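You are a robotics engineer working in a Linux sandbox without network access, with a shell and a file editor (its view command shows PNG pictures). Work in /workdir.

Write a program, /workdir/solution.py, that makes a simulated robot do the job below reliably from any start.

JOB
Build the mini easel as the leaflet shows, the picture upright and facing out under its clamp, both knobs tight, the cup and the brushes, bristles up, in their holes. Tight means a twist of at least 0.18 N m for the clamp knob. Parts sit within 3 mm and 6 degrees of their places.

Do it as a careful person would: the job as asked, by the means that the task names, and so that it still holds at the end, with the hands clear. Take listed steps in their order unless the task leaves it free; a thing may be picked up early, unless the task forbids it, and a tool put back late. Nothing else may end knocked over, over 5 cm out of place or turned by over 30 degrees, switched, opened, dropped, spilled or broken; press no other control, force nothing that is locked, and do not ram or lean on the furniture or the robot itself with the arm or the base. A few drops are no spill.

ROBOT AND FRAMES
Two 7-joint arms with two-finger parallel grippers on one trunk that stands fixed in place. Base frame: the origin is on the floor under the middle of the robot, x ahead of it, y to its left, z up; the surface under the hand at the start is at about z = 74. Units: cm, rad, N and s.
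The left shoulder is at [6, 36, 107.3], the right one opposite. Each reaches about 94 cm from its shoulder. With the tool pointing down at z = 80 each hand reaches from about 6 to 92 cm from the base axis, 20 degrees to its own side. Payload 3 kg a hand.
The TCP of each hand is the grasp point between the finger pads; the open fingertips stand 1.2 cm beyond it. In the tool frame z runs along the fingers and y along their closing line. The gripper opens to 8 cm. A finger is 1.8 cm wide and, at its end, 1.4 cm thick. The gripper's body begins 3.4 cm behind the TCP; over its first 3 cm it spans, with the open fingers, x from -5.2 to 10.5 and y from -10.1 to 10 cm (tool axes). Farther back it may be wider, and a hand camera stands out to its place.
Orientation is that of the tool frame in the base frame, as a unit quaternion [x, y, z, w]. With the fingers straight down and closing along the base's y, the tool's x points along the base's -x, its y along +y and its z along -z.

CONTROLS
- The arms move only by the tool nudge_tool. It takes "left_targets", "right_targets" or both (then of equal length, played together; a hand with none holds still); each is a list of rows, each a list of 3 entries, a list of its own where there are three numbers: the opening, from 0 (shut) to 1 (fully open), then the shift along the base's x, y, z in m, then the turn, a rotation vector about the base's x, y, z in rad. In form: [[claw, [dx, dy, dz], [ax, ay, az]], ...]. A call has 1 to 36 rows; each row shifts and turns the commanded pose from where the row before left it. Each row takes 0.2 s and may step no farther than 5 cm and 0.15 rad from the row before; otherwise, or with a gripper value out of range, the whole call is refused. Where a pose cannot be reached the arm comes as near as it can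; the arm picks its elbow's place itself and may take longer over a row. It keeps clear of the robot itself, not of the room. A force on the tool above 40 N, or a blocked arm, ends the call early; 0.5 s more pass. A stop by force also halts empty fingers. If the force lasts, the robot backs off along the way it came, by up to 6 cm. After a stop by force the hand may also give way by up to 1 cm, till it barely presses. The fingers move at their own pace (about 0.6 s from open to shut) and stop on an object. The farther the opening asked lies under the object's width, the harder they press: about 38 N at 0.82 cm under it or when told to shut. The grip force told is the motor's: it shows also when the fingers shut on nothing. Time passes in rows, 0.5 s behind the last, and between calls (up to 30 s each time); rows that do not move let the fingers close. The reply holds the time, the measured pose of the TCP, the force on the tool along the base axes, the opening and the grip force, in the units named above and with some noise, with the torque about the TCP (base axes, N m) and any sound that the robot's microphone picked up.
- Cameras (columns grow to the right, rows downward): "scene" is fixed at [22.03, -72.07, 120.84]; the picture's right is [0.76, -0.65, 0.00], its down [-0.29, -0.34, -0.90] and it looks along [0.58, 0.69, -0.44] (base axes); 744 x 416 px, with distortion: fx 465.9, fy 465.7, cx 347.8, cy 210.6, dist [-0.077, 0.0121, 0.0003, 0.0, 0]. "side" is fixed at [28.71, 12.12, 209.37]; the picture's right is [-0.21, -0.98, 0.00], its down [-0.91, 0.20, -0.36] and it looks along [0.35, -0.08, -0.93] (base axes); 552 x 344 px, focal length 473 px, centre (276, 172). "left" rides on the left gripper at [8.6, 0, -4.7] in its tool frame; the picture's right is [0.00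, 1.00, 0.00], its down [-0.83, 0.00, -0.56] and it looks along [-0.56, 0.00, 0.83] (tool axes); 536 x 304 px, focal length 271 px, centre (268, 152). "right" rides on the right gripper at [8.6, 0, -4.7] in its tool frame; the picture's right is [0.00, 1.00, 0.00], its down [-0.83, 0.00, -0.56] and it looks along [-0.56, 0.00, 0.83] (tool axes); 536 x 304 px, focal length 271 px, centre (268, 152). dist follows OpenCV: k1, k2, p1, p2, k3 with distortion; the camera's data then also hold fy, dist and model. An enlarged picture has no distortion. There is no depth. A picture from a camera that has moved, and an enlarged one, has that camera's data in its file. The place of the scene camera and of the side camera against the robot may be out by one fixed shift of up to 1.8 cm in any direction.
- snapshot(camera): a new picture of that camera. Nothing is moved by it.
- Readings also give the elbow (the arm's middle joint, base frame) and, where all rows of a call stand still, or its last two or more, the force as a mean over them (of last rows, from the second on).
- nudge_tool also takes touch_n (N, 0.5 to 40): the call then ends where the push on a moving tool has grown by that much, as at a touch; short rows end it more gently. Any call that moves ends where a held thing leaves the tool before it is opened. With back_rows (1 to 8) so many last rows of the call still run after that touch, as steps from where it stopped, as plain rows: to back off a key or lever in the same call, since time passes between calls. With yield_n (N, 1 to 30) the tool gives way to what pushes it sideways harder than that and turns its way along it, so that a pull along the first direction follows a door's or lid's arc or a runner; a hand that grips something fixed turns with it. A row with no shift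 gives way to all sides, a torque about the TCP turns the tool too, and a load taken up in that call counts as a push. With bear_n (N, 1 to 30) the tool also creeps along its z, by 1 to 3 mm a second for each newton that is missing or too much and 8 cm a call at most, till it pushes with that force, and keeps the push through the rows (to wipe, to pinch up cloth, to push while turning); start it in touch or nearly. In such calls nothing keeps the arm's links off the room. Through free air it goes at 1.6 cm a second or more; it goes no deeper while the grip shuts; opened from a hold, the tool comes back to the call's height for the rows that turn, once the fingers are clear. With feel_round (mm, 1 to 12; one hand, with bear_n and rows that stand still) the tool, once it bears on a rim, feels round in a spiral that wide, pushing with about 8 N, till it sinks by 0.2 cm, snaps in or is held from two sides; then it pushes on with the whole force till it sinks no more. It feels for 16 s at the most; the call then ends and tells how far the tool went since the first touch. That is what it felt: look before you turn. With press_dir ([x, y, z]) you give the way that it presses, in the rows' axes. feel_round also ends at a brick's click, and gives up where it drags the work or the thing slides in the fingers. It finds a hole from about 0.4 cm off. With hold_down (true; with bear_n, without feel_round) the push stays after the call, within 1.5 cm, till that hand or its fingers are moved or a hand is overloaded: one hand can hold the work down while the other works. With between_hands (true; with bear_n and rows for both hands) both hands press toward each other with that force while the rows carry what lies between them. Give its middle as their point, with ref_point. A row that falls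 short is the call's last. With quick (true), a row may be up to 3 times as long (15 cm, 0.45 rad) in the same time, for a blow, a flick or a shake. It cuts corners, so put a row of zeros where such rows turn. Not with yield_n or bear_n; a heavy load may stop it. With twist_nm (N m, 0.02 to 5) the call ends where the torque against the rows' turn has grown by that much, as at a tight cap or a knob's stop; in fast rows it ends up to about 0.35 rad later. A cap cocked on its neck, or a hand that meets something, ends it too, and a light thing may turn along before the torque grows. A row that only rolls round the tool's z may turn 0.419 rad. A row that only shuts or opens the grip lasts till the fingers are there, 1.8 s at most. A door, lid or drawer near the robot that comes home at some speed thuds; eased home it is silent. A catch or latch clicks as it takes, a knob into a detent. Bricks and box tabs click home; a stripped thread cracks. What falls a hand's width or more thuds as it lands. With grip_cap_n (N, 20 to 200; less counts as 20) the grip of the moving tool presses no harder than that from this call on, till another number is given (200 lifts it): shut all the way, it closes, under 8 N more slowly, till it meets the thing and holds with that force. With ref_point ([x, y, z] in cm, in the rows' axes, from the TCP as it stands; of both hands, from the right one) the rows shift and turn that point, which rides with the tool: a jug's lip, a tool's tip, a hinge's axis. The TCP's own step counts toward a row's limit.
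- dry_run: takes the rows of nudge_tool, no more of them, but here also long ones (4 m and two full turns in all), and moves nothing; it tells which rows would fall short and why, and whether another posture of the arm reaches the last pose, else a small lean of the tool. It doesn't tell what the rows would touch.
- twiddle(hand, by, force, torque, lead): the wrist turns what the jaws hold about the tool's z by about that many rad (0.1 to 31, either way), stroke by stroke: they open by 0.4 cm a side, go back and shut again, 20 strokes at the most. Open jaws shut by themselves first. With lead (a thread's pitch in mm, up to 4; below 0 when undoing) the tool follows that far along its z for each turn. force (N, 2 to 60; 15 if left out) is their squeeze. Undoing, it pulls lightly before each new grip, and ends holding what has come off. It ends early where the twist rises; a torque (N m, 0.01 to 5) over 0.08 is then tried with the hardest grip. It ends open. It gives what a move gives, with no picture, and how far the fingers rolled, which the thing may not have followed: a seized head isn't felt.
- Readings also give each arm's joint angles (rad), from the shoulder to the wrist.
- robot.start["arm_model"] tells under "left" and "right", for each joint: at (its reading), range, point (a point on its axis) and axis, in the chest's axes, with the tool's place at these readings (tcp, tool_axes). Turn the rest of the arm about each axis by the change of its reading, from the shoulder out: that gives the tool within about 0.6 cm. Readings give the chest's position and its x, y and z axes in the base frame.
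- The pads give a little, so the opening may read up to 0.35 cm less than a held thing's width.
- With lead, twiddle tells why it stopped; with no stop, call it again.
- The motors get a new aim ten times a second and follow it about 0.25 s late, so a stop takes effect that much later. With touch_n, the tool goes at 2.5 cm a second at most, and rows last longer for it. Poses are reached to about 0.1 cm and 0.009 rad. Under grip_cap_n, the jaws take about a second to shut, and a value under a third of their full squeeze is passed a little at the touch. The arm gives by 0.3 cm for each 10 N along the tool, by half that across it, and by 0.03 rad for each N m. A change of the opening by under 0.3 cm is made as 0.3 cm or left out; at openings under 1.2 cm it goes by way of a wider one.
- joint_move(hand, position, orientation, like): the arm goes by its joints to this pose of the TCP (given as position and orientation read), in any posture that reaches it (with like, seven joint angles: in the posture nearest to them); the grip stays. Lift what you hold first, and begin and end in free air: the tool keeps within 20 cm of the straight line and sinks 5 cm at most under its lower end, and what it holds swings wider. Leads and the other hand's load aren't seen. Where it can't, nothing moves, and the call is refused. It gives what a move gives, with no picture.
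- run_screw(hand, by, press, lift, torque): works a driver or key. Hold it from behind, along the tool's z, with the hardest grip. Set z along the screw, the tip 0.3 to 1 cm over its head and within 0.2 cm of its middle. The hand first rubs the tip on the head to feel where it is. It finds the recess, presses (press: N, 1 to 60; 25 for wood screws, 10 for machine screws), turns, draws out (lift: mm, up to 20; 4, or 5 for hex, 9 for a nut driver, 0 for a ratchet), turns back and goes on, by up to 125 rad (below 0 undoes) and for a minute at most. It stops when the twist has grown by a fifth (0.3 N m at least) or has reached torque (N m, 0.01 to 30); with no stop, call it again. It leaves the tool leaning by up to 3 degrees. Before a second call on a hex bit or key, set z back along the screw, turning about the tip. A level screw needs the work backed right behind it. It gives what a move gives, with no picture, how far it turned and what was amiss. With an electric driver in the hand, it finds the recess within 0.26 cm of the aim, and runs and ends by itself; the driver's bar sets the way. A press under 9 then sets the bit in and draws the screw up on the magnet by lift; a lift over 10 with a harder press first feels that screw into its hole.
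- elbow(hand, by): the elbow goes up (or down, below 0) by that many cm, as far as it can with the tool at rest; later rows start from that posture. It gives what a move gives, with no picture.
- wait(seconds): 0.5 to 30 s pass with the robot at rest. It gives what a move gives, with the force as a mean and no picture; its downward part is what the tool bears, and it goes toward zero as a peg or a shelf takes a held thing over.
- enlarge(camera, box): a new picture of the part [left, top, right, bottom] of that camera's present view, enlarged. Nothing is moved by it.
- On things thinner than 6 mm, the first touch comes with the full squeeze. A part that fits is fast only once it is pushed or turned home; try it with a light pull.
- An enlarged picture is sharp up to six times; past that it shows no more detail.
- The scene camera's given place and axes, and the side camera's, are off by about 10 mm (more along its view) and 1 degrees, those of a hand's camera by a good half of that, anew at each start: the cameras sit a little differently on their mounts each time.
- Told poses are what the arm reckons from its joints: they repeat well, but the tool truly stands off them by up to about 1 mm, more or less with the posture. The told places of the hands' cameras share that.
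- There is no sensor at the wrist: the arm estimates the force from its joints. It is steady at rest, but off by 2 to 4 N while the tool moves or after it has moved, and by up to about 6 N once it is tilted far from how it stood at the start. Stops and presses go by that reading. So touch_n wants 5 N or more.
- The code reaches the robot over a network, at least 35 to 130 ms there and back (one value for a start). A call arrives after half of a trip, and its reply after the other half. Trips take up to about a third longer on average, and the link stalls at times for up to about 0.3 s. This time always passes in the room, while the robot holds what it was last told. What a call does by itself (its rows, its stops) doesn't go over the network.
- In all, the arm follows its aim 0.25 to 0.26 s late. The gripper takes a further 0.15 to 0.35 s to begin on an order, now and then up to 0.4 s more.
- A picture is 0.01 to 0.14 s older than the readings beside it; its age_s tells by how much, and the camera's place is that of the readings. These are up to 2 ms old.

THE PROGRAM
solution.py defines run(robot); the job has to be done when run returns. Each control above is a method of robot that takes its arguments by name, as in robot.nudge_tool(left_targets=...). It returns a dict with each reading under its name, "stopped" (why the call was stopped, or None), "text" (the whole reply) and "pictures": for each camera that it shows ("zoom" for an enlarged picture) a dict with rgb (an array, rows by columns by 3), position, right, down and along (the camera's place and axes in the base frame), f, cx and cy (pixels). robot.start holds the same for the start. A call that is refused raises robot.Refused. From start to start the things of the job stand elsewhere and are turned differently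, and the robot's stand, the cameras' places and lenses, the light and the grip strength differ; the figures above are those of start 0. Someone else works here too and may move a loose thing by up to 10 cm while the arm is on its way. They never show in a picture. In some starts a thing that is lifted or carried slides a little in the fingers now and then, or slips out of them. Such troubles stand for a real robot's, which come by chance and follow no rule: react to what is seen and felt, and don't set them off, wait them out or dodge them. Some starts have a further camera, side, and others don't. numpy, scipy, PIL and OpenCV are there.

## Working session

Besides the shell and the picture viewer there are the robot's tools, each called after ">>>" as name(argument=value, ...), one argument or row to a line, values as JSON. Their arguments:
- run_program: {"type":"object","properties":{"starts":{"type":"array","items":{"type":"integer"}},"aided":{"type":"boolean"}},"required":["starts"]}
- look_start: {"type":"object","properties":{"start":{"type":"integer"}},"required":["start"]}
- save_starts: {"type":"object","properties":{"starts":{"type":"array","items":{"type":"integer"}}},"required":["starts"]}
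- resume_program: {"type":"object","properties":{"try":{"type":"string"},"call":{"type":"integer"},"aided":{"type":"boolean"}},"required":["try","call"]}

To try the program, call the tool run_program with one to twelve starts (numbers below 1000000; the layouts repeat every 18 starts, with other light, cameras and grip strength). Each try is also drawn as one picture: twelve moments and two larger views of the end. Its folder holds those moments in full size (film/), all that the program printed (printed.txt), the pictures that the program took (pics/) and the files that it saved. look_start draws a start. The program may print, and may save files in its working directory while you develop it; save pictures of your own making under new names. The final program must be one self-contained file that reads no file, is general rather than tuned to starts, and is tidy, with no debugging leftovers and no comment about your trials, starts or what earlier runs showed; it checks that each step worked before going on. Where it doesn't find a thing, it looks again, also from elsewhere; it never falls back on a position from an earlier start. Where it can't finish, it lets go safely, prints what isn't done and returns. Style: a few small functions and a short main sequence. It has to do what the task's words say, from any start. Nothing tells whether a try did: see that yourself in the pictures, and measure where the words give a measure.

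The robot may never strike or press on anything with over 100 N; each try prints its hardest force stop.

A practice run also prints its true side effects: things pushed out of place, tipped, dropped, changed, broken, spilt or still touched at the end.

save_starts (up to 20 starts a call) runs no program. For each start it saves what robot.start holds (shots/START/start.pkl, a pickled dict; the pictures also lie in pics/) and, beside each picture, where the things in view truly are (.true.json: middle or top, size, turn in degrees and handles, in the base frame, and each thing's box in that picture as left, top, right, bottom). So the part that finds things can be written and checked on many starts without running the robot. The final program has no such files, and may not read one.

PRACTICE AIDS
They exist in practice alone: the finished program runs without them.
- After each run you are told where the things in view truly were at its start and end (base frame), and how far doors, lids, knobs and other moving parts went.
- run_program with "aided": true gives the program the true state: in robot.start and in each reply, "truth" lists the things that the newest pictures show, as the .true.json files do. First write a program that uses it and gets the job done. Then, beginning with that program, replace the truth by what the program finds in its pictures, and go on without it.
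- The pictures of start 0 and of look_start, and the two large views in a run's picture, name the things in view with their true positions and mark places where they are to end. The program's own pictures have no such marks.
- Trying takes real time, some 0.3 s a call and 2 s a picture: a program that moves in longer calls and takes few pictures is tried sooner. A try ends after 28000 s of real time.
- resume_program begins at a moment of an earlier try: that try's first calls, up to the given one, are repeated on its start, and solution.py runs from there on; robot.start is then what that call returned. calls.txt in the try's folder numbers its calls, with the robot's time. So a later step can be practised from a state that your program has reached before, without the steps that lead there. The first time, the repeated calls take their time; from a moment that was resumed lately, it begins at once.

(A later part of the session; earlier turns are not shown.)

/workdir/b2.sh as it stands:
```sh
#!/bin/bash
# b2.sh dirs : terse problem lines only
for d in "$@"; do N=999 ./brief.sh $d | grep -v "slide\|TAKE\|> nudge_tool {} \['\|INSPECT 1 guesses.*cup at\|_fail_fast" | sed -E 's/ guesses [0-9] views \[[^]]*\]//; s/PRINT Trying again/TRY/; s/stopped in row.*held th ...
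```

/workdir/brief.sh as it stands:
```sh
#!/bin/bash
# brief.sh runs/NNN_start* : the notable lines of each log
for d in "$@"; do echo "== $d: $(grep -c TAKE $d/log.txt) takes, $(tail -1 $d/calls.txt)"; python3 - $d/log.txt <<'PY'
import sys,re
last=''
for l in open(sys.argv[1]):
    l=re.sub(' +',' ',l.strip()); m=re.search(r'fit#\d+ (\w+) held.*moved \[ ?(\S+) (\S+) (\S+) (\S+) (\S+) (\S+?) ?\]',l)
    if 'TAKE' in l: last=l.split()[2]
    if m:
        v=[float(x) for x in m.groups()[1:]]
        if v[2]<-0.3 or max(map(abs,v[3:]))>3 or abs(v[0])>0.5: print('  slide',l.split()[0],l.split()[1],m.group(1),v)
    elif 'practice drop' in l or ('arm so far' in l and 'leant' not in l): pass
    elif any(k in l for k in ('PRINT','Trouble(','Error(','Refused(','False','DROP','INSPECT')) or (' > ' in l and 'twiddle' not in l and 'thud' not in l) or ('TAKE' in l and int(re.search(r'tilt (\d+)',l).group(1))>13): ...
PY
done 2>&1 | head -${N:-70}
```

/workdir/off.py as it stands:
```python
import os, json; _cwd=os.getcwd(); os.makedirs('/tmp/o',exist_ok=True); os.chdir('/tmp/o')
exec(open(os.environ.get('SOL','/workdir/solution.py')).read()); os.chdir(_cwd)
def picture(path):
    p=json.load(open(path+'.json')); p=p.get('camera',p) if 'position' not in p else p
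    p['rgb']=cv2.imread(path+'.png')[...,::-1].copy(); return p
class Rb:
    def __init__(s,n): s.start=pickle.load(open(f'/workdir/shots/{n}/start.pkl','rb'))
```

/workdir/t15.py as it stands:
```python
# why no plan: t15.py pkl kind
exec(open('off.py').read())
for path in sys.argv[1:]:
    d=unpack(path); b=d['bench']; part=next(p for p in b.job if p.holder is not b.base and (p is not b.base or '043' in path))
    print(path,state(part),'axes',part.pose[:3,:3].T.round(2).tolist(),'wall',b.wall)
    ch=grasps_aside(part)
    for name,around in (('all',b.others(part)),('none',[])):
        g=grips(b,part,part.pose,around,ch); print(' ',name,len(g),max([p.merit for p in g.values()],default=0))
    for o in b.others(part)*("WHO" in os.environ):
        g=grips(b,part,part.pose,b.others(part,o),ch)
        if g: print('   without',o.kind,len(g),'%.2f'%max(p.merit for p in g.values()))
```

>>> run_program(
  starts=[77,100,101,102,103,104,105,106,107,108,109,110],
  aided=true,
)

```text
start 77: the program ran to its end; ended at 1577 s after 746 calls; force stops 0; side effects: none; picture: runs/052_start77/film.png
truly, at the start (base frame, cm): easel base middle [68.0, 18.3, 76.7], turned -178.0 degrees; easel post middle [78.0, 48.1, 85.7], turned -85.0 degrees; spacer block middle [50.3, 17.5, 75.1], turned -108.0 degrees; stubby brush middle [78.9, 37.7, 81.1], turned -85.0 degrees; easel post middle [78.5, 42.7, 85.7], turned -85.0 degrees; spacer block middle [43.7, 36.8, 75.1], turned -141.0 degrees; stubby brush middle [79.3, 33.2, 81.1], turned -85.0 degrees; canvas ledge middle [58.4, 40.4, 74.9], turned 77.0 degrees; posy canvas middle [70.9, -14.9, 80.1], turned -90.0 degrees; canvas clamp middle [61.6, -13.0, 74.8], turned -90.0 degrees; top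 rail middle [51.1, -22.3, 74.6], turned 99.0 degrees; dipping cup middle [72.1, 4.9, 76.4], turned 64.0 degrees; clamp knob middle [60.0, 4.5, 74.9], turned 83.0 degrees; clamp knob middle [45.5, 29.5, 74.9], turned -157.0 degrees; parts holder middle [78.7, 40.7, 75.5], turned -85.0 degrees; canvas holder middle [70.9, -14.9, 75.3], turned -90.0 degrees
truly, at the end (base frame, cm): easel base middle [54.1, 13.9, 76.7], turned -90.0 degrees; easel post middle [58.9, 7.8, 86.8], turned 0.0 degrees; spacer block middle [57.7, 7.8, 80.2], turned -90.0 degrees; stubby brush middle [48.2, 21.8, 82.1], turned -180.0 degrees; easel post middle [58.9, 19.9, 86.8], turned -180.0 degrees; spacer block middle [57.7, 19.9, 80.2], turned 180.0 degrees; stubby brush middle [48.2, 17.4, 82.1], turned -30.0 degrees; canvas ledge middle [57.1, 13.9, 82.4], turned -90.0 degrees; posy canvas middle [57.5, 13.9, 88.2], turned -90.0 degrees; canvas clamp middle [59.4, 13.8, 93.8], turned -90.0 degrees; top rail middle [60.8, 13.9, 96.6], turned 90.0 degrees; dipping cup middle [48.1, 7.7, 77.8], turned 124.0 degrees; clamp knob middle [61.0, 7.8, 98.2], turned 80.0 degrees; clamp knob middle [61.0, 19.9, 98.2], turned -166.0 degrees

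start 100: the program ran to its end; ended at 1881 s after 1008 calls; force stops 0; side effects: none; picture: runs/052_start100/film.png
truly, at the start (base frame, cm): easel base middle [79.8, -2.5, 76.7], turned -179.0 degrees; easel post middle [79.1, 26.0, 85.7], turned -75.0 degrees; spacer block middle [55.8, 18.3, 75.1], turned -73.0 degrees; stubby brush middle [81.8, 15.8, 81.1], turned -75.0 degrees; easel post middle [80.5, 20.7, 85.7], turned -75.0 degrees; spacer block middle [54.2, 25.2, 75.1], turned 64.0 degrees; stubby brush middle [82.9, 11.5, 81.1], turned -75.0 degrees; canvas ledge middle [63.7, 5.5, 74.9], turned -100.0 degrees; posy canvas middle [75.1, -23.9, 80.1], turned -114.0 degrees; canvas clamp middle [55.0, -45.0, 74.8], turned -108.0 degrees; top rail middle [54.5, -10.3, 74.6], turned 80.0 degrees; dipping cup middle [47.3, -7.2, 76.4], turned 91.0 degrees; clamp knob middle [41.9, 8.9, 74.9], turned 49.0 degrees; clamp knob middle [63.4, -12.7, 74.9], turned -137.0 degrees; canvas holder middle [75.1, -23.9, 75.3], turned -114.0 degrees; easel leaflet middle [94.2, -42.9, 87.3], turned -87.0 degrees
truly, at the end (base frame, cm): easel base middle [58.3, 3.9, 76.7], turned -89.0 degrees; easel post middle [63.1, -2.1, 86.8], turned -1.0 degrees; spacer block middle [62.0, -2.1, 80.2], turned 0.0 degrees; stubby brush middle [52.3, 11.9, 82.1], turned -59.0 degrees; easel post middle [63.0, 9.9, 86.8], turned 179.0 degrees; spacer block middle [61.8, 9.9, 80.2], turned 1.0 degrees; stubby brush middle [52.3, 7.3, 82.1], turned -53.0 degrees; canvas ledge middle [61.3, 3.9, 82.4], turned -89.0 degrees; posy canvas middle [61.6, 3.9, 88.2], turned -89.0 degrees; canvas clamp middle [63.4, 3.9, 93.8], turned -89.0 degrees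; top rail middle [64.9, 3.9, 96.6], turned 91.0 degrees; dipping cup middle [52.4, -2.4, 77.8], turned 91.0 degrees; clamp knob middle [65.0, 10.0, 98.2], turned -38.0 degrees; clamp knob middle [65.1, -2.1, 98.2], turned -140.0 degrees

start 101: the program ran to its end; ended at 1425 s after 703 calls; force stops 0; side effects: none; picture: runs/052_start101/film.png
truly, at the start (base frame, cm): easel base middle [66.9, 3.3, 76.7], turned 25.0 degrees; easel post middle [77.7, 39.1, 85.7], turned -109.0 degrees; spacer block middle [43.3, 16.9, 75.1], turned 176.0 degrees; stubby brush middle [74.2, 29.2, 81.1], turned -109.0 degrees; easel post middle [75.9, 33.9, 85.7], turned -109.0 degrees; spacer block middle [43.6, 24.0, 75.1], turned -56.0 degrees; stubby brush middle [72.8, 25.0, 81.1], turned -109.0 degrees; canvas ledge middle [51.5, 32.5, 74.9], turned -90.0 degrees; posy canvas middle [65.8, -22.7, 80.1], turned -85.0 degrees; canvas clamp middle [57.3, -24.1, 74.8], turned -87.0 degrees; top rail middle [41.2, -15.4, 74.6], turned -105.0 degrees; dipping cup middle [73.8, -15.1, 76.4], turned 85.0 degrees; clamp knob middle [39.3, 10.9, 74.9], turned 36.0 degrees; clamp knob middle [49.9, -3.5, 74.9], turned -153.0 degrees; parts holder middle [75.2, 32.0, 75.5], turned -109.0 degrees; canvas holder middle [65.8, -22.7, 75.3], turned -85.0 degrees
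truly, at the end (base frame, cm): easel base middle [58.0, 4.0, 76.7], turned -90.0 degrees; easel post middle [62.7, -2.0, 86.8], turned 179.0 degrees; spacer block middle [61.5, -2.0, 80.2], turned 179.0 degrees; stubby brush middle [52.0, 12.1, 82.1], turned 150.0 degrees; easel post middle [62.7, 10.0, 86.8], turned 179.0 degrees; spacer block middle [61.6, 10.0, 80.2], turned -91.0 degrees; stubby brush middle [52.1, 7.5, 82.1], turned -30.0 degrees; canvas ledge middle [60.9, 4.0, 82.4], turned -90.0 degrees; posy canvas middle [61.3, 4.0, 88.2], turned -90.0 degrees; canvas clamp middle [63.2, 4.0, 93.8], turned -90.0 degrees; top rail middle [64.6, 3.9, 96.6], turned -90.0 degrees; dipping cup middle [52.0, -2.1, 77.8], turned -35.0 degrees; clamp knob middle [64.8, 10.0, 98.2], turned -67.0 degrees; clamp knob middle [64.7, -2.0, 98.2], turned -138.0 degrees

start 102: the program ran to its end; ended at 1569 s after 783 calls; force stops 0; side effects: none; picture: runs/052_start102/film.png
truly, at the start (base frame, cm): easel base middle [58.2, -3.7, 76.7], turned 37.0 degrees; easel post middle [65.0, 29.0, 85.7], turned -58.0 degrees; spacer block middle [29.3, -3.3, 75.1], turned 151.0 degrees; stubby brush middle [70.5, 20.1, 81.1], turned -58.0 degrees; easel post middle [67.9, 24.3, 85.7], turned -58.0 degrees; spacer block middle [39.1, 17.0, 75.1], turned 129.0 degrees; stubby brush middle [72.8, 16.2, 81.1], turned -58.0 degrees; canvas ledge middle [43.9, 38.0, 74.9], turned 29.0 degrees; posy canvas middle [56.8, -25.7, 80.1], turned -116.0 degrees; canvas clamp middle [34.0, -31.2, 74.8], turned -96.0 degrees; top rail middle [44.1, -39.3, 74.6], turned -92.0 degrees; dipping cup middle [33.5, -15.3, 76.4], turned 62.0 degrees; clamp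 knob middle [35.5, -7.8, 74.9], turned 157.0 degrees; clamp knob middle [40.4, 6.4, 74.9], turned -85.0 degrees; canvas holder middle [56.8, -25.7, 75.3], turned -116.0 degrees; parts holder middle [68.9, 22.6, 75.5], turned -58.0 degrees
truly, at the end (base frame, cm): easel base middle [58.2, 0.1, 76.7], turned -90.0 degrees; easel post middle [62.9, -6.0, 86.8], turned -1.0 degrees; spacer block middle [61.7, -6.0, 80.2], turned 90.0 degrees; stubby brush middle [52.3, 8.1, 82.1], turned -61.0 degrees; easel post middle [63.0, 6.0, 86.8], turned 179.0 degrees; spacer block middle [61.8, 6.0, 80.2], turned 180.0 degrees; stubby brush middle [52.2, 3.6, 82.1], turned 59.0 degrees; canvas ledge middle [61.2, 0.0, 82.4], turned -90.0 degrees; posy canvas middle [61.6, -0.1, 88.2], turned -90.0 degrees; canvas clamp middle [63.4, 0.0, 93.8], turned -91.0 degrees; top rail middle [64.9, 0.0, 96.6], turned -90.0 degrees; dipping cup middle [52.2, -6.1, 77.8], turned 122.0 degrees; clamp knob middle [65.0, -6.0, 98.2], turned -170.0 degrees; clamp knob middle [65.1, 6.0, 98.2], turned -174.0 degrees

start 103: the program ran to its end; ended at 2309 s after 1274 calls; force stops 0; side effects: none; picture: runs/052_start103/film.png
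truly, at the start (base frame, cm): easel base middle [73.4, 7.3, 76.7], turned 82.0 degrees; easel post middle [75.6, 41.9, 85.7], turned -81.0 degrees; spacer block middle [58.9, 23.2, 75.1], turned -31.0 degrees; stubby brush middle [77.2, 31.5, 81.1], turned -81.0 degrees; easel post middle [76.4, 36.5, 85.7], turned -81.0 degrees; spacer block middle [47.4, 29.2, 75.1], turned 4.0 degrees; stubby brush middle [77.9, 27.1, 81.1], turned -81.0 degrees; canvas ledge middle [57.1, 40.5, 74.9], turned 24.0 degrees; posy canvas middle [75.5, -13.3, 80.1], turned -75.0 degrees; canvas clamp middle [64.2, -20.7, 74.8], turned -91.0 degrees; top rail middle [51.4, -29.4, 74.6], turned 72.0 degrees; dipping cup middle [46.3, 5.5, 76.4], turned 168.0 degrees; clamp knob middle [66.1, 24.5, 74.9], turned 170.0 degrees; clamp knob middle [44.9, -10.1, 74.9], turned 81.0 degrees; canvas holder middle [75.5, -13.3, 75.3], turned -75.0 degrees; parts holder middle [76.7, 34.5, 75.5], turned -81.0 degrees
truly, at the end (base frame, cm): easel base middle [59.0, 4.9, 76.7], turned -94.0 degrees; easel post middle [63.4, -1.4, 86.8], turned -4.0 degrees; spacer block middle [62.2, -1.3, 80.2], turned 86.0 degrees; stubby brush middle [53.6, 13.3, 82.1], turned 176.0 degrees; easel post middle [64.2, 10.5, 86.8], turned 176.0 degrees; spacer block middle [63.0, 10.7, 80.2], turned 86.0 degrees; stubby brush middle [53.3, 8.8, 82.1], turned -33.0 degrees; canvas ledge middle [62.0, 4.7, 82.4], turned -94.0 degrees; posy canvas middle [62.4, 4.7, 88.2], turned -94.0 degrees; canvas clamp middle [64.3, 4.5, 93.8], turned -94.0 degrees; top rail middle [65.6, 4.3, 96.7], turned 86.0 degrees; dipping cup middle [52.7, -0.9, 77.8], turned 133.0 degrees; clamp knob middle [66.3, 10.4, 98.2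], turned -37.0 degrees; clamp knob middle [65.5, -1.6, 98.2], turned 111.0 degrees

start 104: the program ran to its end; ended at 1022 s after 611 calls; force stops 0; side effects: none; picture: runs/052_start104/film.png
truly, at the start (base frame, cm): easel base middle [77.1, 6.3, 76.7], turned -136.0 degrees; easel post middle [78.1, 39.7, 85.7], turned -104.0 degrees; spacer block middle [49.4, 17.6, 75.1], turned 13.0 degrees; stubby brush middle [75.5, 29.5, 81.1], turned -104.0 degrees; easel post middle [76.7, 34.3, 85.7], turned -104.0 degrees; spacer block middle [48.9, 40.4, 75.1], turned -58.0 degrees; stubby brush middle [74.4, 25.1, 81.1], turned -104.0 degrees; canvas ledge middle [64.6, 31.7, 74.9], turned 95.0 degrees; posy canvas middle [82.1, -18.6, 80.1], turned -105.0 degrees; canvas clamp middle [72.4, -24.6, 74.8], turned -90.0 degrees; top rail middle [61.8, -30.3, 74.6], turned -110.0 degrees; dipping cup middle [49.8, -1.0, 76.4], turned 63.0 degrees; clamp knob middle [54.9, 13.1, 74.9], turned 145.0 degrees; clamp knob middle [60.4, 2.5, 74.9], turned -165.0 degrees; canvas holder middle [82.1, -18.6, 75.3], turned -105.0 degrees; parts holder middle [76.2, 32.4, 75.5], turned -104.0 degrees
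truly, at the end (base frame, cm): easel base middle [58.1, -4.1, 76.7], turned -90.0 degrees; easel post middle [62.9, -10.1, 86.8], turned 0.0 degrees; spacer block middle [49.4, 17.6, 75.1], turned 13.0 degrees; stubby brush middle [75.5, 29.5, 81.1], turned -104.0 degrees; easel post middle [62.8, 1.9, 86.8], turned -180.0 degrees; spacer block middle [53.9, 28.0, 75.1], turned 48.0 degrees; stubby brush middle [74.4, 25.1, 81.1], turned -104.0 degrees; canvas ledge middle [64.0, 36.7, 74.9], turned 96.0 degrees; posy canvas middle [82.1, -18.6, 80.1], turned -105.0 degrees; canvas clamp middle [78.0, -40.0, 74.8], turned 135.0 degrees; top rail middle [61.8, -30.3, 74.6], turned -110.0 degrees; dipping cup middle [54.1, -23.9, 76.4], turned 63.0 degrees; clamp knob middle [54.9, 13.1, 74.9], turned 145.0 degrees; clamp knob middle [66.1, -48.0, 74.9], turned 125.0 degrees; parts holder middle [76.2, 32.4, 75.5], turned -104.0 degrees

start 105: the program ran to its end; ended at 1414 s after 713 calls; force stops 0; side effects: none; picture: runs/052_start105/film.png
truly, at the start (base frame, cm): easel base middle [65.7, 6.6, 76.7], turned 79.0 degrees; easel post middle [59.9, 39.0, 85.7], turned -67.0 degrees; spacer block middle [45.7, -4.5, 75.1], turned -20.0 degrees; stubby brush middle [64.0, 29.3, 81.1], turned -67.0 degrees; easel post middle [62.1, 33.9, 85.7], turned -67.0 degrees; spacer block middle [51.5, 15.0, 75.1], turned 6.0 degrees; stubby brush middle [65.8, 25.2, 81.1], turned -67.0 degrees; canvas ledge middle [40.9, 36.4, 74.9], turned 96.0 degrees; posy canvas middle [67.3, -21.7, 80.1], turned -114.0 degrees; canvas clamp middle [52.9, -22.7, 74.8], turned 108.0 degrees; top rail middle [40.8, -26.1, 74.6], turned -116.0 degrees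; dipping cup middle [37.2, -6.0, 76.4], turned 176.0 degrees; clamp knob middle [44.2, 1.2, 74.9], turned 131.0 degrees; clamp knob middle [72.4, -9.7, 74.9], turned -115.0 degrees; canvas holder middle [67.3, -21.7, 75.3], turned -114.0 degrees; parts holder middle [62.9, 32.1, 75.5], turned -67.0 degrees
truly, at the end (base frame, cm): easel base middle [58.1, 0.0, 76.7], turned -90.0 degrees; easel post middle [62.9, -6.0, 86.8], turned -1.0 degrees; spacer block middle [61.7, -6.0, 80.2], turned 0.0 degrees; stubby brush middle [52.2, 8.0, 82.1], turned -60.0 degrees; easel post middle [62.9, 6.0, 86.8], turned 179.0 degrees; spacer block middle [61.7, 6.0, 80.2], turned 90.0 degrees; stubby brush middle [52.1, 3.5, 82.1], turned 30.0 degrees; canvas ledge middle [61.1, 0.0, 82.4], turned -90.0 degrees; posy canvas middle [61.5, 0.0, 88.2], turned -90.0 degrees; canvas clamp middle [63.3, 0.0, 93.8], turned -90.0 degrees; top rail middle [64.8, 0.0, 96.6], turned -90.0 degrees; dipping cup middle [52.1, -6.2, 77.8], turned -123.0 degrees; clamp knob middle [64.9, 6.0, 98.2], turned 3.0 degrees; clamp knob middle [64.9, -6.0, 98.2], turned -173.0 degrees

start 106: the program ran to its end; ended at 1570 s after 777 calls; force stops 0; side effects: none; picture: runs/052_start106/film.png
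truly, at the start (base frame, cm): easel base middle [63.6, 5.6, 76.7], turned 18.0 degrees; easel post middle [74.1, 35.7, 85.7], turned -51.0 degrees; spacer block middle [50.5, 29.2, 75.1], turned 176.0 degrees; stubby brush middle [80.6, 27.5, 81.1], turned -51.0 degrees; easel post middle [77.5, 31.4, 85.7], turned -51.0 degrees; spacer block middle [51.9, 22.4, 75.1], turned -90.0 degrees; stubby brush middle [83.5, 24.0, 81.1], turned -51.0 degrees; canvas ledge middle [57.8, 45.5, 74.9], turned -161.0 degrees; posy canvas middle [71.3, -17.4, 80.1], turned -109.0 degrees; canvas clamp middle [61.3, -26.9, 74.8], turned -89.0 degrees; top rail middle [54.0, -21.5, 74.6], turned -99.0 degrees; dipping cup middle [44.3, 7.2, 76.4], turned 167.0 degrees; clamp knob middle [46.9, -10.6, 74.9], turned -117.0 degrees; clamp knob middle [53.8, 35.0, 74.9], turned -171.0 degrees; canvas holder middle [71.3, -17.4, 75.3], turned -109.0 degrees; parts holder middle [78.8, 29.8, 75.5], turned -51.0 degrees
truly, at the end (base frame, cm): easel base middle [58.1, 3.9, 76.7], turned -90.0 degrees; easel post middle [62.8, -2.0, 86.8], turned 0.0 degrees; spacer block middle [61.6, 10.0, 80.2], turned -179.0 degrees; stubby brush middle [52.0, 11.9, 82.1], turned -60.0 degrees; easel post middle [62.7, 10.0, 86.8], turned 179.0 degrees; spacer block middle [61.7, -2.0, 80.2], turned -180.0 degrees; stubby brush middle [52.1, 7.4, 82.1], turned 0.0 degrees; canvas ledge middle [61.0, 4.0, 82.4], turned -89.0 degrees; posy canvas middle [61.4, 3.9, 88.2], turned -89.0 degrees; canvas clamp middle [63.2, 4.0, 93.8], turned -89.0 degrees; top rail middle [64.7, 3.9, 96.6], turned -90.0 degrees; dipping cup middle [52.1, -2.4, 77.8], turned -162.0 degrees; clamp knob middle [64.9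, -2.0, 98.2], turned -95.0 degrees; clamp knob middle [64.8, 10.0, 98.2], turned 77.0 degrees

start 107: the program ran to its end; ended at 1756 s after 1092 calls; force stops 0; side effects: none; picture: runs/052_start107/film.png
truly, at the start (base frame, cm): easel base middle [70.2, 7.7, 76.7], turned 174.0 degrees; easel post middle [64.2, 40.8, 85.7], turned -112.0 degrees; spacer block middle [35.6, 14.6, 75.1], turned -93.0 degrees; stubby brush middle [60.3, 31.1, 81.1], turned -112.0 degrees; easel post middle [62.2, 35.7, 85.7], turned -112.0 degrees; spacer block middle [33.5, 24.1, 75.1], turned 60.0 degrees; stubby brush middle [58.6, 26.9, 81.1], turned -112.0 degrees; canvas ledge middle [48.1, 13.8, 74.9], turned 19.0 degrees; posy canvas middle [60.7, -28.2, 80.1], turned -98.0 degrees; canvas clamp middle [48.2, -35.4, 74.8], turned 79.0 degrees; top rail middle [42.2, -15.0, 74.6], turned 97.0 degrees; dipping cup middle [51.6, -7.9, 76.4], turned -145.0 degrees; clamp knob middle [34.6, -17.8, 74.9], turned 85.0 degrees; clamp knob middle [40.2, -0.8, 74.9], turned 86.0 degrees; parts holder middle [61.4, 33.9, 75.5], turned -112.0 degrees; canvas holder middle [60.7, -28.2, 75.3], turned -98.0 degrees
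truly, at the end (base frame, cm): easel base middle [57.8, -4.0, 76.7], turned -90.0 degrees; easel post middle [62.6, -10.0, 86.8], turned 0.0 degrees; spacer block middle [61.5, -10.0, 80.2], turned -90.0 degrees; stubby brush middle [60.3, 31.1, 81.1], turned -112.0 degrees; easel post middle [62.7, 2.0, 86.8], turned 180.0 degrees; spacer block middle [61.5, 2.0, 80.2], turned 0.0 degrees; stubby brush middle [58.6, 26.9, 81.1], turned -112.0 degrees; canvas ledge middle [60.9, -4.0, 82.4], turned -90.0 degrees; posy canvas middle [61.2, -4.0, 88.2], turned -91.0 degrees; canvas clamp middle [63.1, -3.9, 93.8], turned -90.0 degrees; top rail middle [42.0, -15.0, 75.2], turned 97.0 degrees; dipping cup middle [78.0, 28.0, 76.4], turned 155.0 degrees; clamp knob middle [34.6, -17.8, 74.9], turned 85.0 degrees; clamp knob middle [40.2, -0.8, 74.9], turned 86.0 degrees

start 108: the program ran to its end; ended at 1644 s after 841 calls; force stops 0; side effects: none; picture: runs/052_start108/film.png
truly, at the start (base frame, cm): easel base middle [85.0, 6.8, 76.7], turned 4.0 degrees; easel post middle [78.5, 37.5, 85.7], turned -68.0 degrees; spacer block middle [50.3, 4.9, 75.1], turned 69.0 degrees; stubby brush middle [82.4, 27.7, 81.1], turned -68.0 degrees; easel post middle [80.6, 32.3, 85.7], turned -68.0 degrees; spacer block middle [64.5, 17.3, 75.1], turned -166.0 degrees; stubby brush middle [84.1, 23.5, 81.1], turned -68.0 degrees; canvas ledge middle [59.7, 26.6, 74.9], turned 179.0 degrees; posy canvas middle [81.3, -22.3, 80.1], turned -74.0 degrees; canvas clamp middle [71.4, -20.0, 74.8], turned -87.0 degrees; top rail middle [55.2, -31.3, 74.6], turned -51.0 degrees; dipping cup middle [53.6, -11.8, 76.4], turned -126.0 degrees; clamp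 knob middle [61.3, -13.4, 74.9], turned 86.0 degrees; clamp knob middle [67.4, -4.1, 74.9], turned 20.0 degrees; canvas holder middle [81.3, -22.3, 75.3], turned -74.0 degrees
truly, at the end (base frame, cm): easel base middle [58.0, 3.9, 76.7], turned -90.0 degrees; easel post middle [62.8, -2.1, 86.8], turned -1.0 degrees; spacer block middle [61.6, -2.1, 80.2], turned 90.0 degrees; stubby brush middle [52.2, 11.9, 82.1], turned -60.0 degrees; easel post middle [62.8, 9.9, 86.8], turned 179.0 degrees; spacer block middle [61.7, 9.9, 80.2], turned -91.0 degrees; stubby brush middle [52.2, 7.5, 82.1], turned -30.0 degrees; canvas ledge middle [61.0, 3.8, 82.4], turned -90.0 degrees; posy canvas middle [61.4, 3.9, 88.2], turned -90.0 degrees; canvas clamp middle [63.3, 3.8, 93.8], turned -90.0 degrees; top rail middle [64.7, 3.9, 96.6], turned 90.0 degrees; dipping cup middle [52.0, -2.3, 77.8], turned -37.0 degrees; clamp knob middle [64.8, -2.2, 98.2], turned -178.0 degrees; clamp knob middle [64.9, 9.8, 98.2], turned -110.0 degrees

start 109: the program ran to its end; ended at 1478 s after 718 calls; force stops 0; side effects: none; picture: runs/052_start109/film.png
truly, at the start (base frame, cm): easel base middle [63.1, -3.7, 76.7], turned -99.0 degrees; easel post middle [80.0, 26.8, 85.7], turned -79.0 degrees; spacer block middle [49.6, 21.6, 75.1], turned -61.0 degrees; stubby brush middle [81.9, 16.5, 81.1], turned -79.0 degrees; easel post middle [81.0, 21.4, 85.7], turned -79.0 degrees; spacer block middle [48.4, 6.7, 75.1], turned -40.0 degrees; stubby brush middle [82.8, 12.0, 81.1], turned -79.0 degrees; canvas ledge middle [61.0, 20.0, 74.9], turned 56.0 degrees; posy canvas middle [77.4, -29.9, 80.1], turned -95.0 degrees; canvas clamp middle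 [57.7, -25.8, 74.8], turned -80.0 degrees; top rail middle [45.4, -18.6, 74.6], turned -56.0 degrees; dipping cup middle [79.8, -5.5, 76.4], turned -71.0 degrees; clamp knob middle [47.5, 14.3, 74.9], turned 139.0 degrees; clamp knob middle [43.9, 0.1, 74.9], turned -143.0 degrees; parts holder middle [81.4, 19.4, 75.5], turned -79.0 degrees; canvas holder middle [77.4, -29.9, 75.3], turned -95.0 degrees
truly, at the end (base frame, cm): easel base middle [57.9, -3.9, 76.7], turned -90.0 degrees; easel post middle [62.7, -9.9, 86.8], turned -1.0 degrees; spacer block middle [61.5, 2.1, 80.2], turned -90.0 degrees; stubby brush middle [52.0, 4.1, 82.1], turned -31.0 degrees; easel post middle [62.7, 2.1, 86.8], turned 179.0 degrees; spacer block middle [61.5, -9.9, 80.2], turned 179.0 degrees; stubby brush middle [52.0, -0.3, 82.1], turned 0.0 degrees; canvas ledge middle [60.9, -3.9, 82.4], turned -90.0 degrees; posy canvas middle [61.2, -4.0, 88.2], turned -90.0 degrees; canvas clamp middle [63.1, -3.9, 93.8], turned -90.0 degrees; top rail middle [64.6, -3.9, 96.6], turned 90.0 degrees; dipping cup middle [51.9, -10.1, 77.8], turned -72.0 degrees; clamp knob middle [64.7, 2.1, 98.2], turned 38.0 degrees; clamp knob middle [64.7, -9.9, 98.2], turned -98.0 degrees

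start 110: the program ran to its end; ended at 1535 s after 742 calls; force stops 0; side effects: none; picture: runs/052_start110/film.png
truly, at the start (base frame, cm): easel base middle [49.4, 8.3, 76.7], turned -85.0 degrees; easel post middle [57.6, 44.0, 85.7], turned -76.0 degrees; spacer block middle [34.4, -4.3, 75.1], turned -88.0 degrees; stubby brush middle [60.1, 33.8, 81.1], turned -76.0 degrees; easel post middle [58.9, 38.7, 85.7], turned -76.0 degrees; spacer block middle [66.0, 19.7, 75.1], turned -120.0 degrees; stubby brush middle [61.2, 29.5, 81.1], turned -76.0 degrees; canvas ledge middle [41.3, 34.8, 74.9], turned 171.0 degrees; posy canvas middle [61.0, -20.9, 80.1], turned -89.0 degrees; canvas clamp middle [47.6, -19.2, 74.8], turned -116.0 degrees; top rail middle [32.4, -20.9, 74.6], turned 128.0 degrees; dipping cup middle [36.2, 25.8, 76.4], turned 90.0 degrees; clamp knob middle [63.6, 1.3, 74.9], turned -50.0 degrees; clamp knob middle [64.9, -5.0, 74.9], turned 171.0 degrees; parts holder middle [59.4, 36.7, 75.5], turned -76.0 degrees; canvas holder middle [61.0, -20.9, 75.3], turned -89.0 degrees
truly, at the end (base frame, cm): easel base middle [58.3, 4.0, 76.7], turned -90.0 degrees; easel post middle [63.0, -2.0, 86.8], turned -1.0 degrees; spacer block middle [61.8, -2.0, 80.2], turned -1.0 degrees; stubby brush middle [52.3, 12.1, 82.1], turned 180.0 degrees; easel post middle [63.1, 10.0, 86.8], turned 180.0 degrees; spacer block middle [61.9, 10.0, 80.2], turned 0.0 degrees; stubby brush middle [52.3, 7.6, 82.1], turned 29.0 degrees; canvas ledge middle [61.2, 4.0, 82.4], turned -90.0 degrees; posy canvas middle [61.6, 4.0, 88.2], turned -90.0 degrees; canvas clamp middle [63.5, 3.9, 93.8], turned -90.0 degrees; top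 rail middle [64.9, 3.9, 96.6], turned 90.0 degrees; dipping cup middle [52.2, -2.1, 77.8], turned 118.0 degrees; clamp knob middle [65.1, 9.9, 98.2], turned 148.0 degrees; clamp knob middle [65.1, -2.1, 98.2], turned -174.0 degrees; parts holder middle [59.4, 36.8, 75.5], turned -76.0 degrees
```

```bash
cd /workdir; T=9 ./b2.sh runs/052_start104 runs/052_start107 runs/052_start103 runs/052_start100 runs/052_start108; for d in runs/052_*; do echo -n "$(basename $d): "; grep -c PRINT $d/log.txt | tr '\n' ' '; grep -E "mount" $d/log.txt | awk '{$1="";$2="";printf "%s", $0}' | sed 's/  */ /g' | cut -c1-200; echo; done | grep .
```

```text
== runs/052_start104: 9 takes, 611 1021.8 s nudge_tool
  [121] TRY: the ledge is not where it was expected.
  [214] INSPECT 30 -> ledge at [64. 36.8 74.9] tilt 0 [([64.0, 36.7, 74.9], 0)]
  [437] > nudge_tool {} slip
  [437] TRY: the left hand did not arrive: slip
  [525] INSPECT 3 -> spacer at [50.3 44.1 75.5] tilt 90 [([50.3, 44.1, 75.5], 90)]
  [583] TRY: the left hand did not arrive: out of reach.
  [603] PRINT Stopped: the left hand did not arrive: out of reach. Not in place: spacer, spacer, ledge, canvas, clamp, rail, knob, knob, cup, brush, b
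  [306] TRY: the fingers missed the spacer.
  [391] INSPECT 6 -> spacer at [39.2 20.1 75.1] tilt 0 [([39.2, 20.2, 75.1], 0)]
  [589] > nudge_tool {} slip
  [589] TRY: the right hand did not arrive: slip
  [674] INSPECT 1 -> rail at [ 42. -15. 75.2] tilt 90 [([42.0, -15.0, 75.2], 90)]
  [698] HANDOVER False
  [698] TRY: no hand can bring the rail to its place.
  [812] TRY: no clear way for the left hand.
  [1080] PRINT Stopped: no hand can bring the rail to its place. Not in place: rail, knob, knob, cup, brush, brush
== runs/052_start103: 18 takes, 1273 2308.7 s wait
  [291] TRY: the left hand did not arrive: slip
  [379] INSPECT 6 -> spacer at [41. 39. 75.7] tilt 90 [([40.9, 39.0, 75.5], 90)]
  [505] INSPECT 1 -> spacer at [45.7 20. 75.1] tilt 0 [([45.8, 20.0, 75.1], 180)]
  [706] INSPECT 1 -> ledge none [([53.0, 40.2, 74.9], 0)]
  [730] INSPECT 30 -> ledge at [53.1 40.2 74.9] tilt 0 [([53.0, 40.2, 74.9], 0)]
  [951] THREADED False
== runs/052_start100: 20 takes, 1008 1880.5 s wait
  [509] > nudge_tool {} slip
  [509] TRY: the left hand did not arrive: slip
  [594] INSPECT 1 -> rail at [ 49.9 -16. 74.6] tilt 0 [([49.9, -16.1, 74.6], 0)]
  [867] SEATED brush False
  [867] TRY: the brush is not in its seat.
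  [952] INSPECT 30 -> brush at [47.2 10. 77. ] tilt 67 [([47.3, 10.0, 77.0], 67)]
== runs/052_start108: 18 takes, 841 1644.2 s wait
  [358] TRY: the fingers missed the spacer.
  [446] INSPECT 9 -> spacer at [69.5 46.6 75.1] tilt 0 [([69.5, 46.7, 75.1], 0)]
052_start100: 2  right [ 0.23 -0.03 0.6 0.3 0.34 0.2 ] left [-0.26 0.69 0.32 -0.64 -0.12 0.19] right [ 0.22 -0. 0.56 0.36 0.37 0.14] left [-0.28 0.62 0.23 -0.79 -0.12 0.35]
052_start101: 0  right [-0.23 -1.14 -1. -0.59 -0.5 -0.08] left [ 0.05 -0.25 0.05 0.23 -0.3 0.85] left [ 0.02 -0.28 -0.01 0.21 -0.26 0.85] right [-0.21 -1.08 -1.08 -0.51 -0.55 0.26]
052_start102: 1  right [-0.29 -0.33 0.55 0.44 0.09 -0.34] left [-0.22 0.16 1.43 0.29 0.29 -0.77] right [-0.32 -0.28 0.44 0.47 0.15 -0.13] left [-0.19 0.17 1.36 0.28 0.2 -0.2 ]
052_start103: 2  right [ 0.18 -0.09 1.06 0.36 -0.03 -0.37] left [-0.47 0.28 0.37 -0.15 0.25 -0.29] left [-0.33 0.09 0.28 -0.44 -0.04 0.31] right [ 0.15 -0.13 1. 0.28 0.03 -0.12]
052_start104: 8  right [-0.1 0.41 0.76 -0.25 0.56 -0.31] left [ 0.22 0.07 0.54 -0.12 -0.01 0.6 ] left [ 0.24 0.03 0.41 -0.23 -0.06 0.6 ] right [-0.15 0.43 0.66 -0.26 0.63 -0.54]
052_start105: 0  right [-0.09 0.19 -0.12 0.3 0.05 -0.34] left [-0.04 -0.3 -0.11 -0.14 0.16 -0.62] left [-0.1 -0.27 -0.2 -0.12 0.2 -0.58] right [-0.04 0.02 -0.07 0.05 -0.04 0.29]
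052_start106: 1  right [-0.09 0.24 -0.4 -0.37 -1.01 -0.3 ] left [ 0.94 -0.24 0.08 -0.71 0.53 0.39] left [ 0.89 -0.21 -0.05 -0.7 0.62 0.2 ] right [-0.09 0.31 -0.49 -0.26 -1. -0.41]
052_start107: 8  right [-0.35 -0.16 -0.07 0.13 -0.09 0.34] left [-0.52 0.7 0.92 0.17 0.45 -0.02] left [-0.53 0.68 0.84 0.13 0.45 0.16] right [-0.38 -0.23 0.01 0.08 -0. 0.15]
052_start108: 1  right [-0.31 -0.22 0.58 0.21 0.07 0.13] left [-0.3 -0.07 -0.01 0.15 0.08 0.22] left [-0.29 -0.01 -0.1 0.24 0.08 0.28] right [-0.24 -0.27 0.59 0.15 -0.03 -0.01]
052_start109: 0  right [ 0.01 0.22 0.86 -0.03 0.06 0.38] left [-0.12 -0.56 -0.9 -0.04 0.31 -0.43] right [0.02 0.34 0.69 0.08 0.05 0.32] left [-0.15 -0.54 -0.94 0. 0.34 -0.12]
052_start110: 0  right [-0.07 -0.16 -0.55 -0.63 -0.27 0.35] left [-0.06 -0.09 0.31 0.66 0.07 -0.05] left [-0.07 -0.03 0.17 0.7 0.09 -0.04] right [-0.07 -0.07 -0.59 -0.46 -0.27 -0.05]
052_start77: 0  right [-0.48 -0.39 0.77 0.31 0.14 -0.6 ] left [-0.46 -0.17 0.11 0.36 -0.07 -0.15] left [-0.44 -0.16 0.11 0.43 -0.14 0.03] right [-0.46 -0.42 0.73 0.26 0.1 -0.43]
```

```bash
cd /workdir && sed -n '/^\[525\]/,$p' runs/052_start104/log.txt | cut -c1-260 | head -40; echo; sed -n '/TAKE brush/,/not in its seat/p' runs/052_start100/log.txt | cut -c1-220 | head -40
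```

```text
[525] INSPECT 3 guesses 6 views [50.34 44.17 75.57] -> spacer at [50.3 44.1 75.5] tilt 90 [([50.3, 44.1, 75.5], 90)] fits 0.81/632 0.35/64
[549] INSPECT 1 guesses 6 views [ 54.  -24.   76.4] -> cup at [ 54.1 -23.9  76.4] tilt 0 [([54.1, -23.9, 76.4], 0)] fits 0.86/454 0.19/-127
[549] SAVED s3_549
[549] TAKE spacer left merit 0.70 from [49.83 45.09] tilt 90 to [54.26 28.28 76.61] tilt 157 tool z [ 0.14 -0.28 -0.95] [ 0.51  0.56 -0.65]
[554]   fit#23 spacer  0.76/83 moved [ 0.04 -0.01  0.02  0.07 -0.19 -0.05] at [49.83 45.06 75.41]
[558]   width 2.98 F [-1.  -0.5 -1.1]
[562]   fit#24 spacer held 0.65/73 0.41/32 0.22/-30 0.20/-34 0.23/-21 0.17/-32 0.64/72 0.41/32 0.26/-15 0.19/-39 0.23/-21 0.21/-27 moved [-0.09 -0.02  0.   -0.01 -0.26 -0.  ] at [49.74 45.05 81.51]
[567]   bring TOUCH [-0.13 -0.12 -0.35 -0.11 -0.13 -0.24] F [ 0.7 -1.6 -2.2]
[571]    > nudge_tool {}  ['left hand out of reach, approached as far as the arm can: row 14 (row 14: joint 6, 7 at its end (1 is at the shoulder); short by 0.7 cm and 0.035 rad)']
[573]    > nudge_tool {}  ['left hand out of reach, approached as far as the arm can: row 4 (row 4: joint 6, 7 at its end (1 is at the shoulder); short by 0.7 cm and 0.035 rad)']
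[575]    > nudge_tool {}  ['left hand out of reach, approached as far as the arm can: row 3 (row 3: joint 6, 7 at its end (1 is at the shoulder); short by 0.7 cm and 0.035 rad)']
[577]    > nudge_tool {}  ['left hand out of reach, approached as far as the arm can: row 3 (row 3: joint 6, 7 at its end (1 is at the shoulder); short by 0.9 cm and 0.035 rad)']
[579]    > nudge_tool {}  ['left hand out of reach, approached as far as the arm can: row 3 (row 3: joint 6, 7 at its end (1 is at the shoulder); short by 0.7 cm and 0.035 rad)']
[581]    > nudge_tool {}  ['left hand out of reach, approached as far as the arm can: row 3 (row 3: joint 6, 7 at its end (1 is at the shoulder); short by 0.6 cm and 0.035 rad)']
[583]    > nudge_tool {}  ['left hand out of reach, approached as far as the arm can: row 6 (row 6: joint 6, 7 at its end (1 is at the shoulder); short by 0.7 cm and 0.035 rad)']
[583] PRINT Trying again: the left hand did not arrive: out of reach.
[583] SAVED c583
[583]   clear [(None, 4.06), (None, 5.07)] [45.89 30.55 92.43]
[586]    > nudge_tool {}  ['left hand out of reach, approached as far as the arm can: row 3 (row 3: joint 6, 7 at its end (1 is at the shoulder); short by 1.0 cm and 0.017 rad)']
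[588]    > nudge_tool {}  ['left hand out of reach, approached as far as the arm can: row 4 (row 4: joint 6, 7 at its end (1 is at the shoulder); short by 1.1 cm and 0.052 rad)']
[588] PRINT Trying again: the left hand did not arrive: out of reach.
[588] SAVED c588
[588]   clear [(None, 4.06), (None, 5.07)] [45.11 31.3  93.77]
[591]    > nudge_tool {}  ['left hand out of reach, approached as far as the arm can: row 3 (row 3: joint 6, 7 at its end (1 is at the shoulder); short by 1.0 cm and 0.017 rad)']
[593]    > nudge_tool {}  ['left hand out of reach, approached as far as the arm can: row 4 (row 4: joint 6, 7 at its end (1 is at the shoulder); short by 1.1 cm and 0.052 rad)']
[593] PRINT Trying again: the left hand did not arrive: out of reach.
[593] SAVED c593
[593]   clear [(None, 4.06), (None, 5.07)] [44.37 32.15 95.01]
[596]    > nudge_tool {}  ['left hand out of reach, approached as far as the arm can: row 2 (row 2: joint 6, 7 at its end (1 is at the shoulder); short by 0.7 cm and 0.0 rad)']
[598]    > nudge_tool {}  ['left hand out of reach, approached as far as the arm can: row 3 (row 3: joint 6, 7 at its end (1 is at the shoulder); short by 0.9 cm and 0.052 rad)']
[598] PRINT Trying again: the left hand did not arrive: out of reach.
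[598] SAVED c598
[598]   clear [(None, 4.06), (None, 5.07)] [43.98 32.5  95.67]
[601]    > nudge_tool {}  ['left hand out of reach, approached as far as the arm can: row 3 (row 3: joint 6, 7 at its end (1 is at the shoulder); short by 1.0 cm and 0.017 rad)']
[603]    > nudge_tool {}  ['left hand out of reach, approached as far as the arm can: row 3 (row 3: joint 6, 7 at its end (1 is at the shoulder); short by 0.9 cm and 0.052 rad)']
[603] PRINT Trying again: the left hand did not arrive: out of reach.
[603] PRINT Stopped: the left hand did not arrive: out of reach. Not in place: spacer, spacer, ledge, canvas, clamp, rail, knob, knob, cup, brush, brush
[603] SAVED c603
[603]   clear [(None, 4.06), (None, 5.07)] [43.48 32.85 96.47]
[606]    > nudge_tool {}  ['left hand out of reach, approached as far as the arm can: row 2 (row 2: joint 6, 7 at its end (1 is at the shoulder); short by 0.8 cm and 0.0 rad)']

[788] TAKE brush left merit 0.77 from [81.67 15.97] tilt 0 to [52.16 11.86 75.5 ] tilt 0 tool z [ 0.07 -0.29 -0.96] [ 0.15 -0.25 -0.96]
[796]   fit#94 brush  0.77/64 moved [ 0.06 -0.15  0.   -0.39  0.03  0.  ] at [81.54 15.87 74.4 ]
[800]   width 0.93 F [ 0.2 -0.4 -1.2]
[804]   fit#95 brush held 0.85/96 0.75/83 0.61/61 0.57/57 0.51/45 0.46/34 moved [ 0.09 -0.05 -0.08 -0.08 -0.21  0.02] at [85.58 23.66 80.34]
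[809]   fit#96 base  0.87/230 moved [-0.02 -0.07 -0.05  0.   -0.   -0.26] at [58.13  3.94 74.05]
[812]   fit#97 base  0.87/229 moved [ 0.03 -0.01 -0.    0.   -0.   -0.04] at [58.12  3.91 74.04]
[814]   bring  [-0.02  0.01  0.01 -0.17  0.43 30.34] F [ 0.1 -0.8 -0.1]
[816]   bring  [-0.01  0.01  0.03 -0.17  0.43 30.34] F [ 1.3 -0.6 -0.3]
[818]   bring TOUCH [-0.01  0.06  0.44 -0.17  0.43 30.34] F [0.3 0.2 0.8]
[824]   fit#98 brush  0.84/76 moved [ 0.03 -0.01 -0.09  0.14 -0.17 -0.  ] at [52.12 11.84 75.35]
[824]   SEATED brush True
[825]    TRUE brush [52.2, 11.9, 82.1] yaw -60.0 tilt 0 [75.4, 88.9]
[825]    TRUE brush [82.9, 11.5, 81.1] yaw -75.0 tilt 0 [74.4, 87.9]
[825] SAVED s13_825
[825] TAKE brush left merit 0.37 from [82.8  11.61] tilt 0 to [52.14  7.37 75.44] tilt 0 tool z [ 0.07 -0.29 -0.96] [ 0.26  0.15 -0.96]
[830]   fit#99 brush  0.92/84 moved [ 0.05 -0.05 -0.    0.18  0.09 -0.  ] at [82.77 11.56 74.4 ]
[834]   width 0.96 F [0.9 1.2 0.4]
[839]   fit#100 brush held 0.84/93 0.69/72 0.62/61 0.58/57 0.52/46 0.44/30 moved [ 0.11 -0.    0.    0.06 -0.13 -0.02] at [70.72 23.38 80.45]
[844]   fit#101 base  0.85/211 moved [ 0.07  0.02  0.07 -0.    0.   -0.14] at [58.14  3.84 74.11]
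[847]   fit#102 base  0.80/99 moved [ 0.01  0.02 -0.09  0.    0.    0.2 ] at [58.16  3.83 74.03]
[849]   bring  [  0.01   0.09   0.04   0.36   0.04 119.61] F [ 0.9 -1.2  2. ]
[851]   bring  [ -0.01  -0.     0.03   0.36   0.04 119.61] F [ 0.3 -0.1  2.3]
[853]   bring TOUCH [ -0.03  -0.01   0.6    0.34   0.03 119.72] F [-0.3  0.3  1.2]
[859]   fit#103 brush  0.06/-35 0.13/-24 moved [-0. -0.  0. -0.  0. -0.] at [52.17  7.28 75.43]
[863]   fit#104 brush  0.10/-28 0.17/-19 moved [-0. -0.  0. -0.  0. -0.] at [52.17  7.28 75.43]
[867]   fit#105 brush  0.09/-30 0.08/-31 moved [-0. -0.  0. -0.  0. -0.] at [52.17  7.28 75.43]
[867]   SEATED brush False
[867] PRINT Trying again: the brush is not in its seat.
[952] TAKE brush left merit 0.62 from [41.04  8.99] tilt 67 to [ 32.99  -2.77 107.19] tilt 36 tool z [ 0.08  0.01 -1.  ] [-0.28 -0.88 -0.39]
[960]   fit#106 brush  0.95/113 moved [-0.02 -0.02 -0.04  0.33 -0.2  -0.  ] at [41.    8.96 74.33]
[964]   width 1.04 F [-0.1 -0.1  0. ]
[967] TAKE brush right merit 0.60 from [32.99 -2.77] tilt 36 to [52.26  7.33 75.43] tilt 0 tool z [-0.49  0.46 -0.74] [ 0.26  0.15 -0.96]
[972]   fit#107 brush  0.83/84 0.72/68 0.69/62 0.67/58 0.57/42 0.61/48 0.83/84 0.62/56 0.64/54 0.59/49 0.91/97 0.53/38 0.63/52 0.60/51 0.66/53 0.55/38 moved [-0.16 -0.08  0.63 -0.21 -1.69  0.03] at [ 33.39  -3.04 107.63]
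[981]   width 0.93 F [3.5 0.4 2. ]
[985]   fit#108 brush held 0.80/76 0.73/76 0.63/62 0.63/65 0.50/42 0.48/38 moved [ 0.1   0.02 -0.03 -0.07 -0.18  0.02] at [ 33.34  -2.81 107.72]
[989]   fit#109 base  0.97/257 moved [-0.07  0.03  0.    0.   -0.    0.35] at [58.25  3.91 74.03]
[992]   fit#110 base  0.92/130 moved [ 0.02 -0.03  0.02  0.   -0.    0.27] at [58.22  3.89 74.05]
[994]   bring  [  0.03  -0.01   0.05  -0.09   0.04 119.66] F [-0.4  1.5  1.8]
[996]   bring  [ -0.03   0.01  -0.05  -0.09   0.04 119.66] F [0.2 1.  2.8]
[998]   bring TOUCH [ -0.04   0.04   0.78  -0.08   0.02 119.69] F [0.2 1.6 1.8]
```

```bash
cd /workdir && sed -n '/^\[674\]/,$p' runs/052_start107/log.txt | cut -c1-220 | grep -v found | head -30; WHO=1 python3 t15.py runs/052_start107/c698.pkl | cut -c1-200 | head -20
```

```text
[674] INSPECT 1 guesses 6 views [ 42.18 -15.02  74.6 ] -> rail at [ 42.  -15.   75.2] tilt 90 [([42.0, -15.0, 75.2], 90)] fits 0.59/329 0.57/310
[698] INSPECT 1 guesses 6 views [78.09 28.07 76.4 ] -> cup at [78.  28.  76.4] tilt 0 [([78.0, 28.0, 76.4], 0)] fits 0.91/488 0.21/-95
[698] SAVED s8_698
[698]   HANDOVER False
[698] PRINT Trying again: no hand can bring the rail to its place.
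[698] SAVED c698
[698]   clear [(None, 6.25), (None, 0.0)] [74.78 31.54 90.3 ]
[786] INSPECT 1 guesses 6 views [ 42.   -15.05  75.22] -> rail at [ 42.  -15.   75.2] tilt 90 [([42.0, -15.0, 75.2], 90)] fits 0.58/318 0.56/295
[810] INSPECT 1 guesses 6 views [77.99 28.02 76.4 ] -> cup at [78.  28.  76.4] tilt 0 [([78.0, 28.0, 76.4], 0)] fits 0.88/466 0.22/-79
[810] SAVED s8_810
[810]   HANDOVER True
[810] TAKE rail left merit 0.18 from [ 42.6  -14.97] tilt 90 to [ 41.22   1.65 105.11] tilt 57 tool z [ 0.08 -0.58 -0.81] [-0.52 -0.7  -0.5 ]
[812] PRINT Trying again: no clear way for the left hand.
[812] SAVED c812
[812]   clear [(None, 2.26), (None, 0.0)] [74.62 31.5  90.26]
[900] INSPECT 1 guesses 6 views [77.97 28.03 76.4 ] -> cup at [78.  28.  76.4] tilt 0 [([78.0, 28.0, 76.4], 0)] fits 0.87/458 0.21/-90
[900] SAVED s8_900
[900]   HANDOVER True
[900] TAKE rail left merit 0.18 from [ 41.37 -15.18] tilt 90 to [45.03  1.87 97.96] tilt 114 tool z [ 0.08 -0.58 -0.81] [-0.69 -0.5  -0.52]
[902] PRINT Trying again: no clear way for the left hand.
[902] SAVED c902
[902]   clear [(None, 2.26), (None, 0.0)] [74.65 31.6  90.35]
[990] INSPECT 1 guesses 6 views [78.   28.02 76.4 ] -> cup at [78.  28.  76.4] tilt 0 [([78.0, 28.0, 76.4], 0)] fits 0.89/470 0.22/-64
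[990] SAVED s8_990
[990]   HANDOVER True
[990] TAKE rail left merit 0.18 from [ 42.56 -15.05] tilt 90 to [ 44.04   1.25 106.27] tilt 56 tool z [ 0.08 -0.58 -0.81] [-0.4  -0.71 -0.58]
[992] PRINT Trying again: no clear way for the left hand.
[992] SAVED c992
[992]   clear [(None, 2.26), (None, 0.0)] [74.73 31.63 90.36]
[1080] INSPECT 1 guesses 6 views [78.   28.02 76.4 ] -> cup at [78.  28.  76.4] tilt 0 [([78.0, 28.0, 76.4], 0)] fits 0.88/461 0.22/-84
runs/052_start107/c698.pkl rail none axes [[1.0, 0.0, 0.0], [0.0, 1.0, 0.0], [0.0, 0.0, 1.0]] wall 99.59999999999971
  all 0 0
  none 0 0
```

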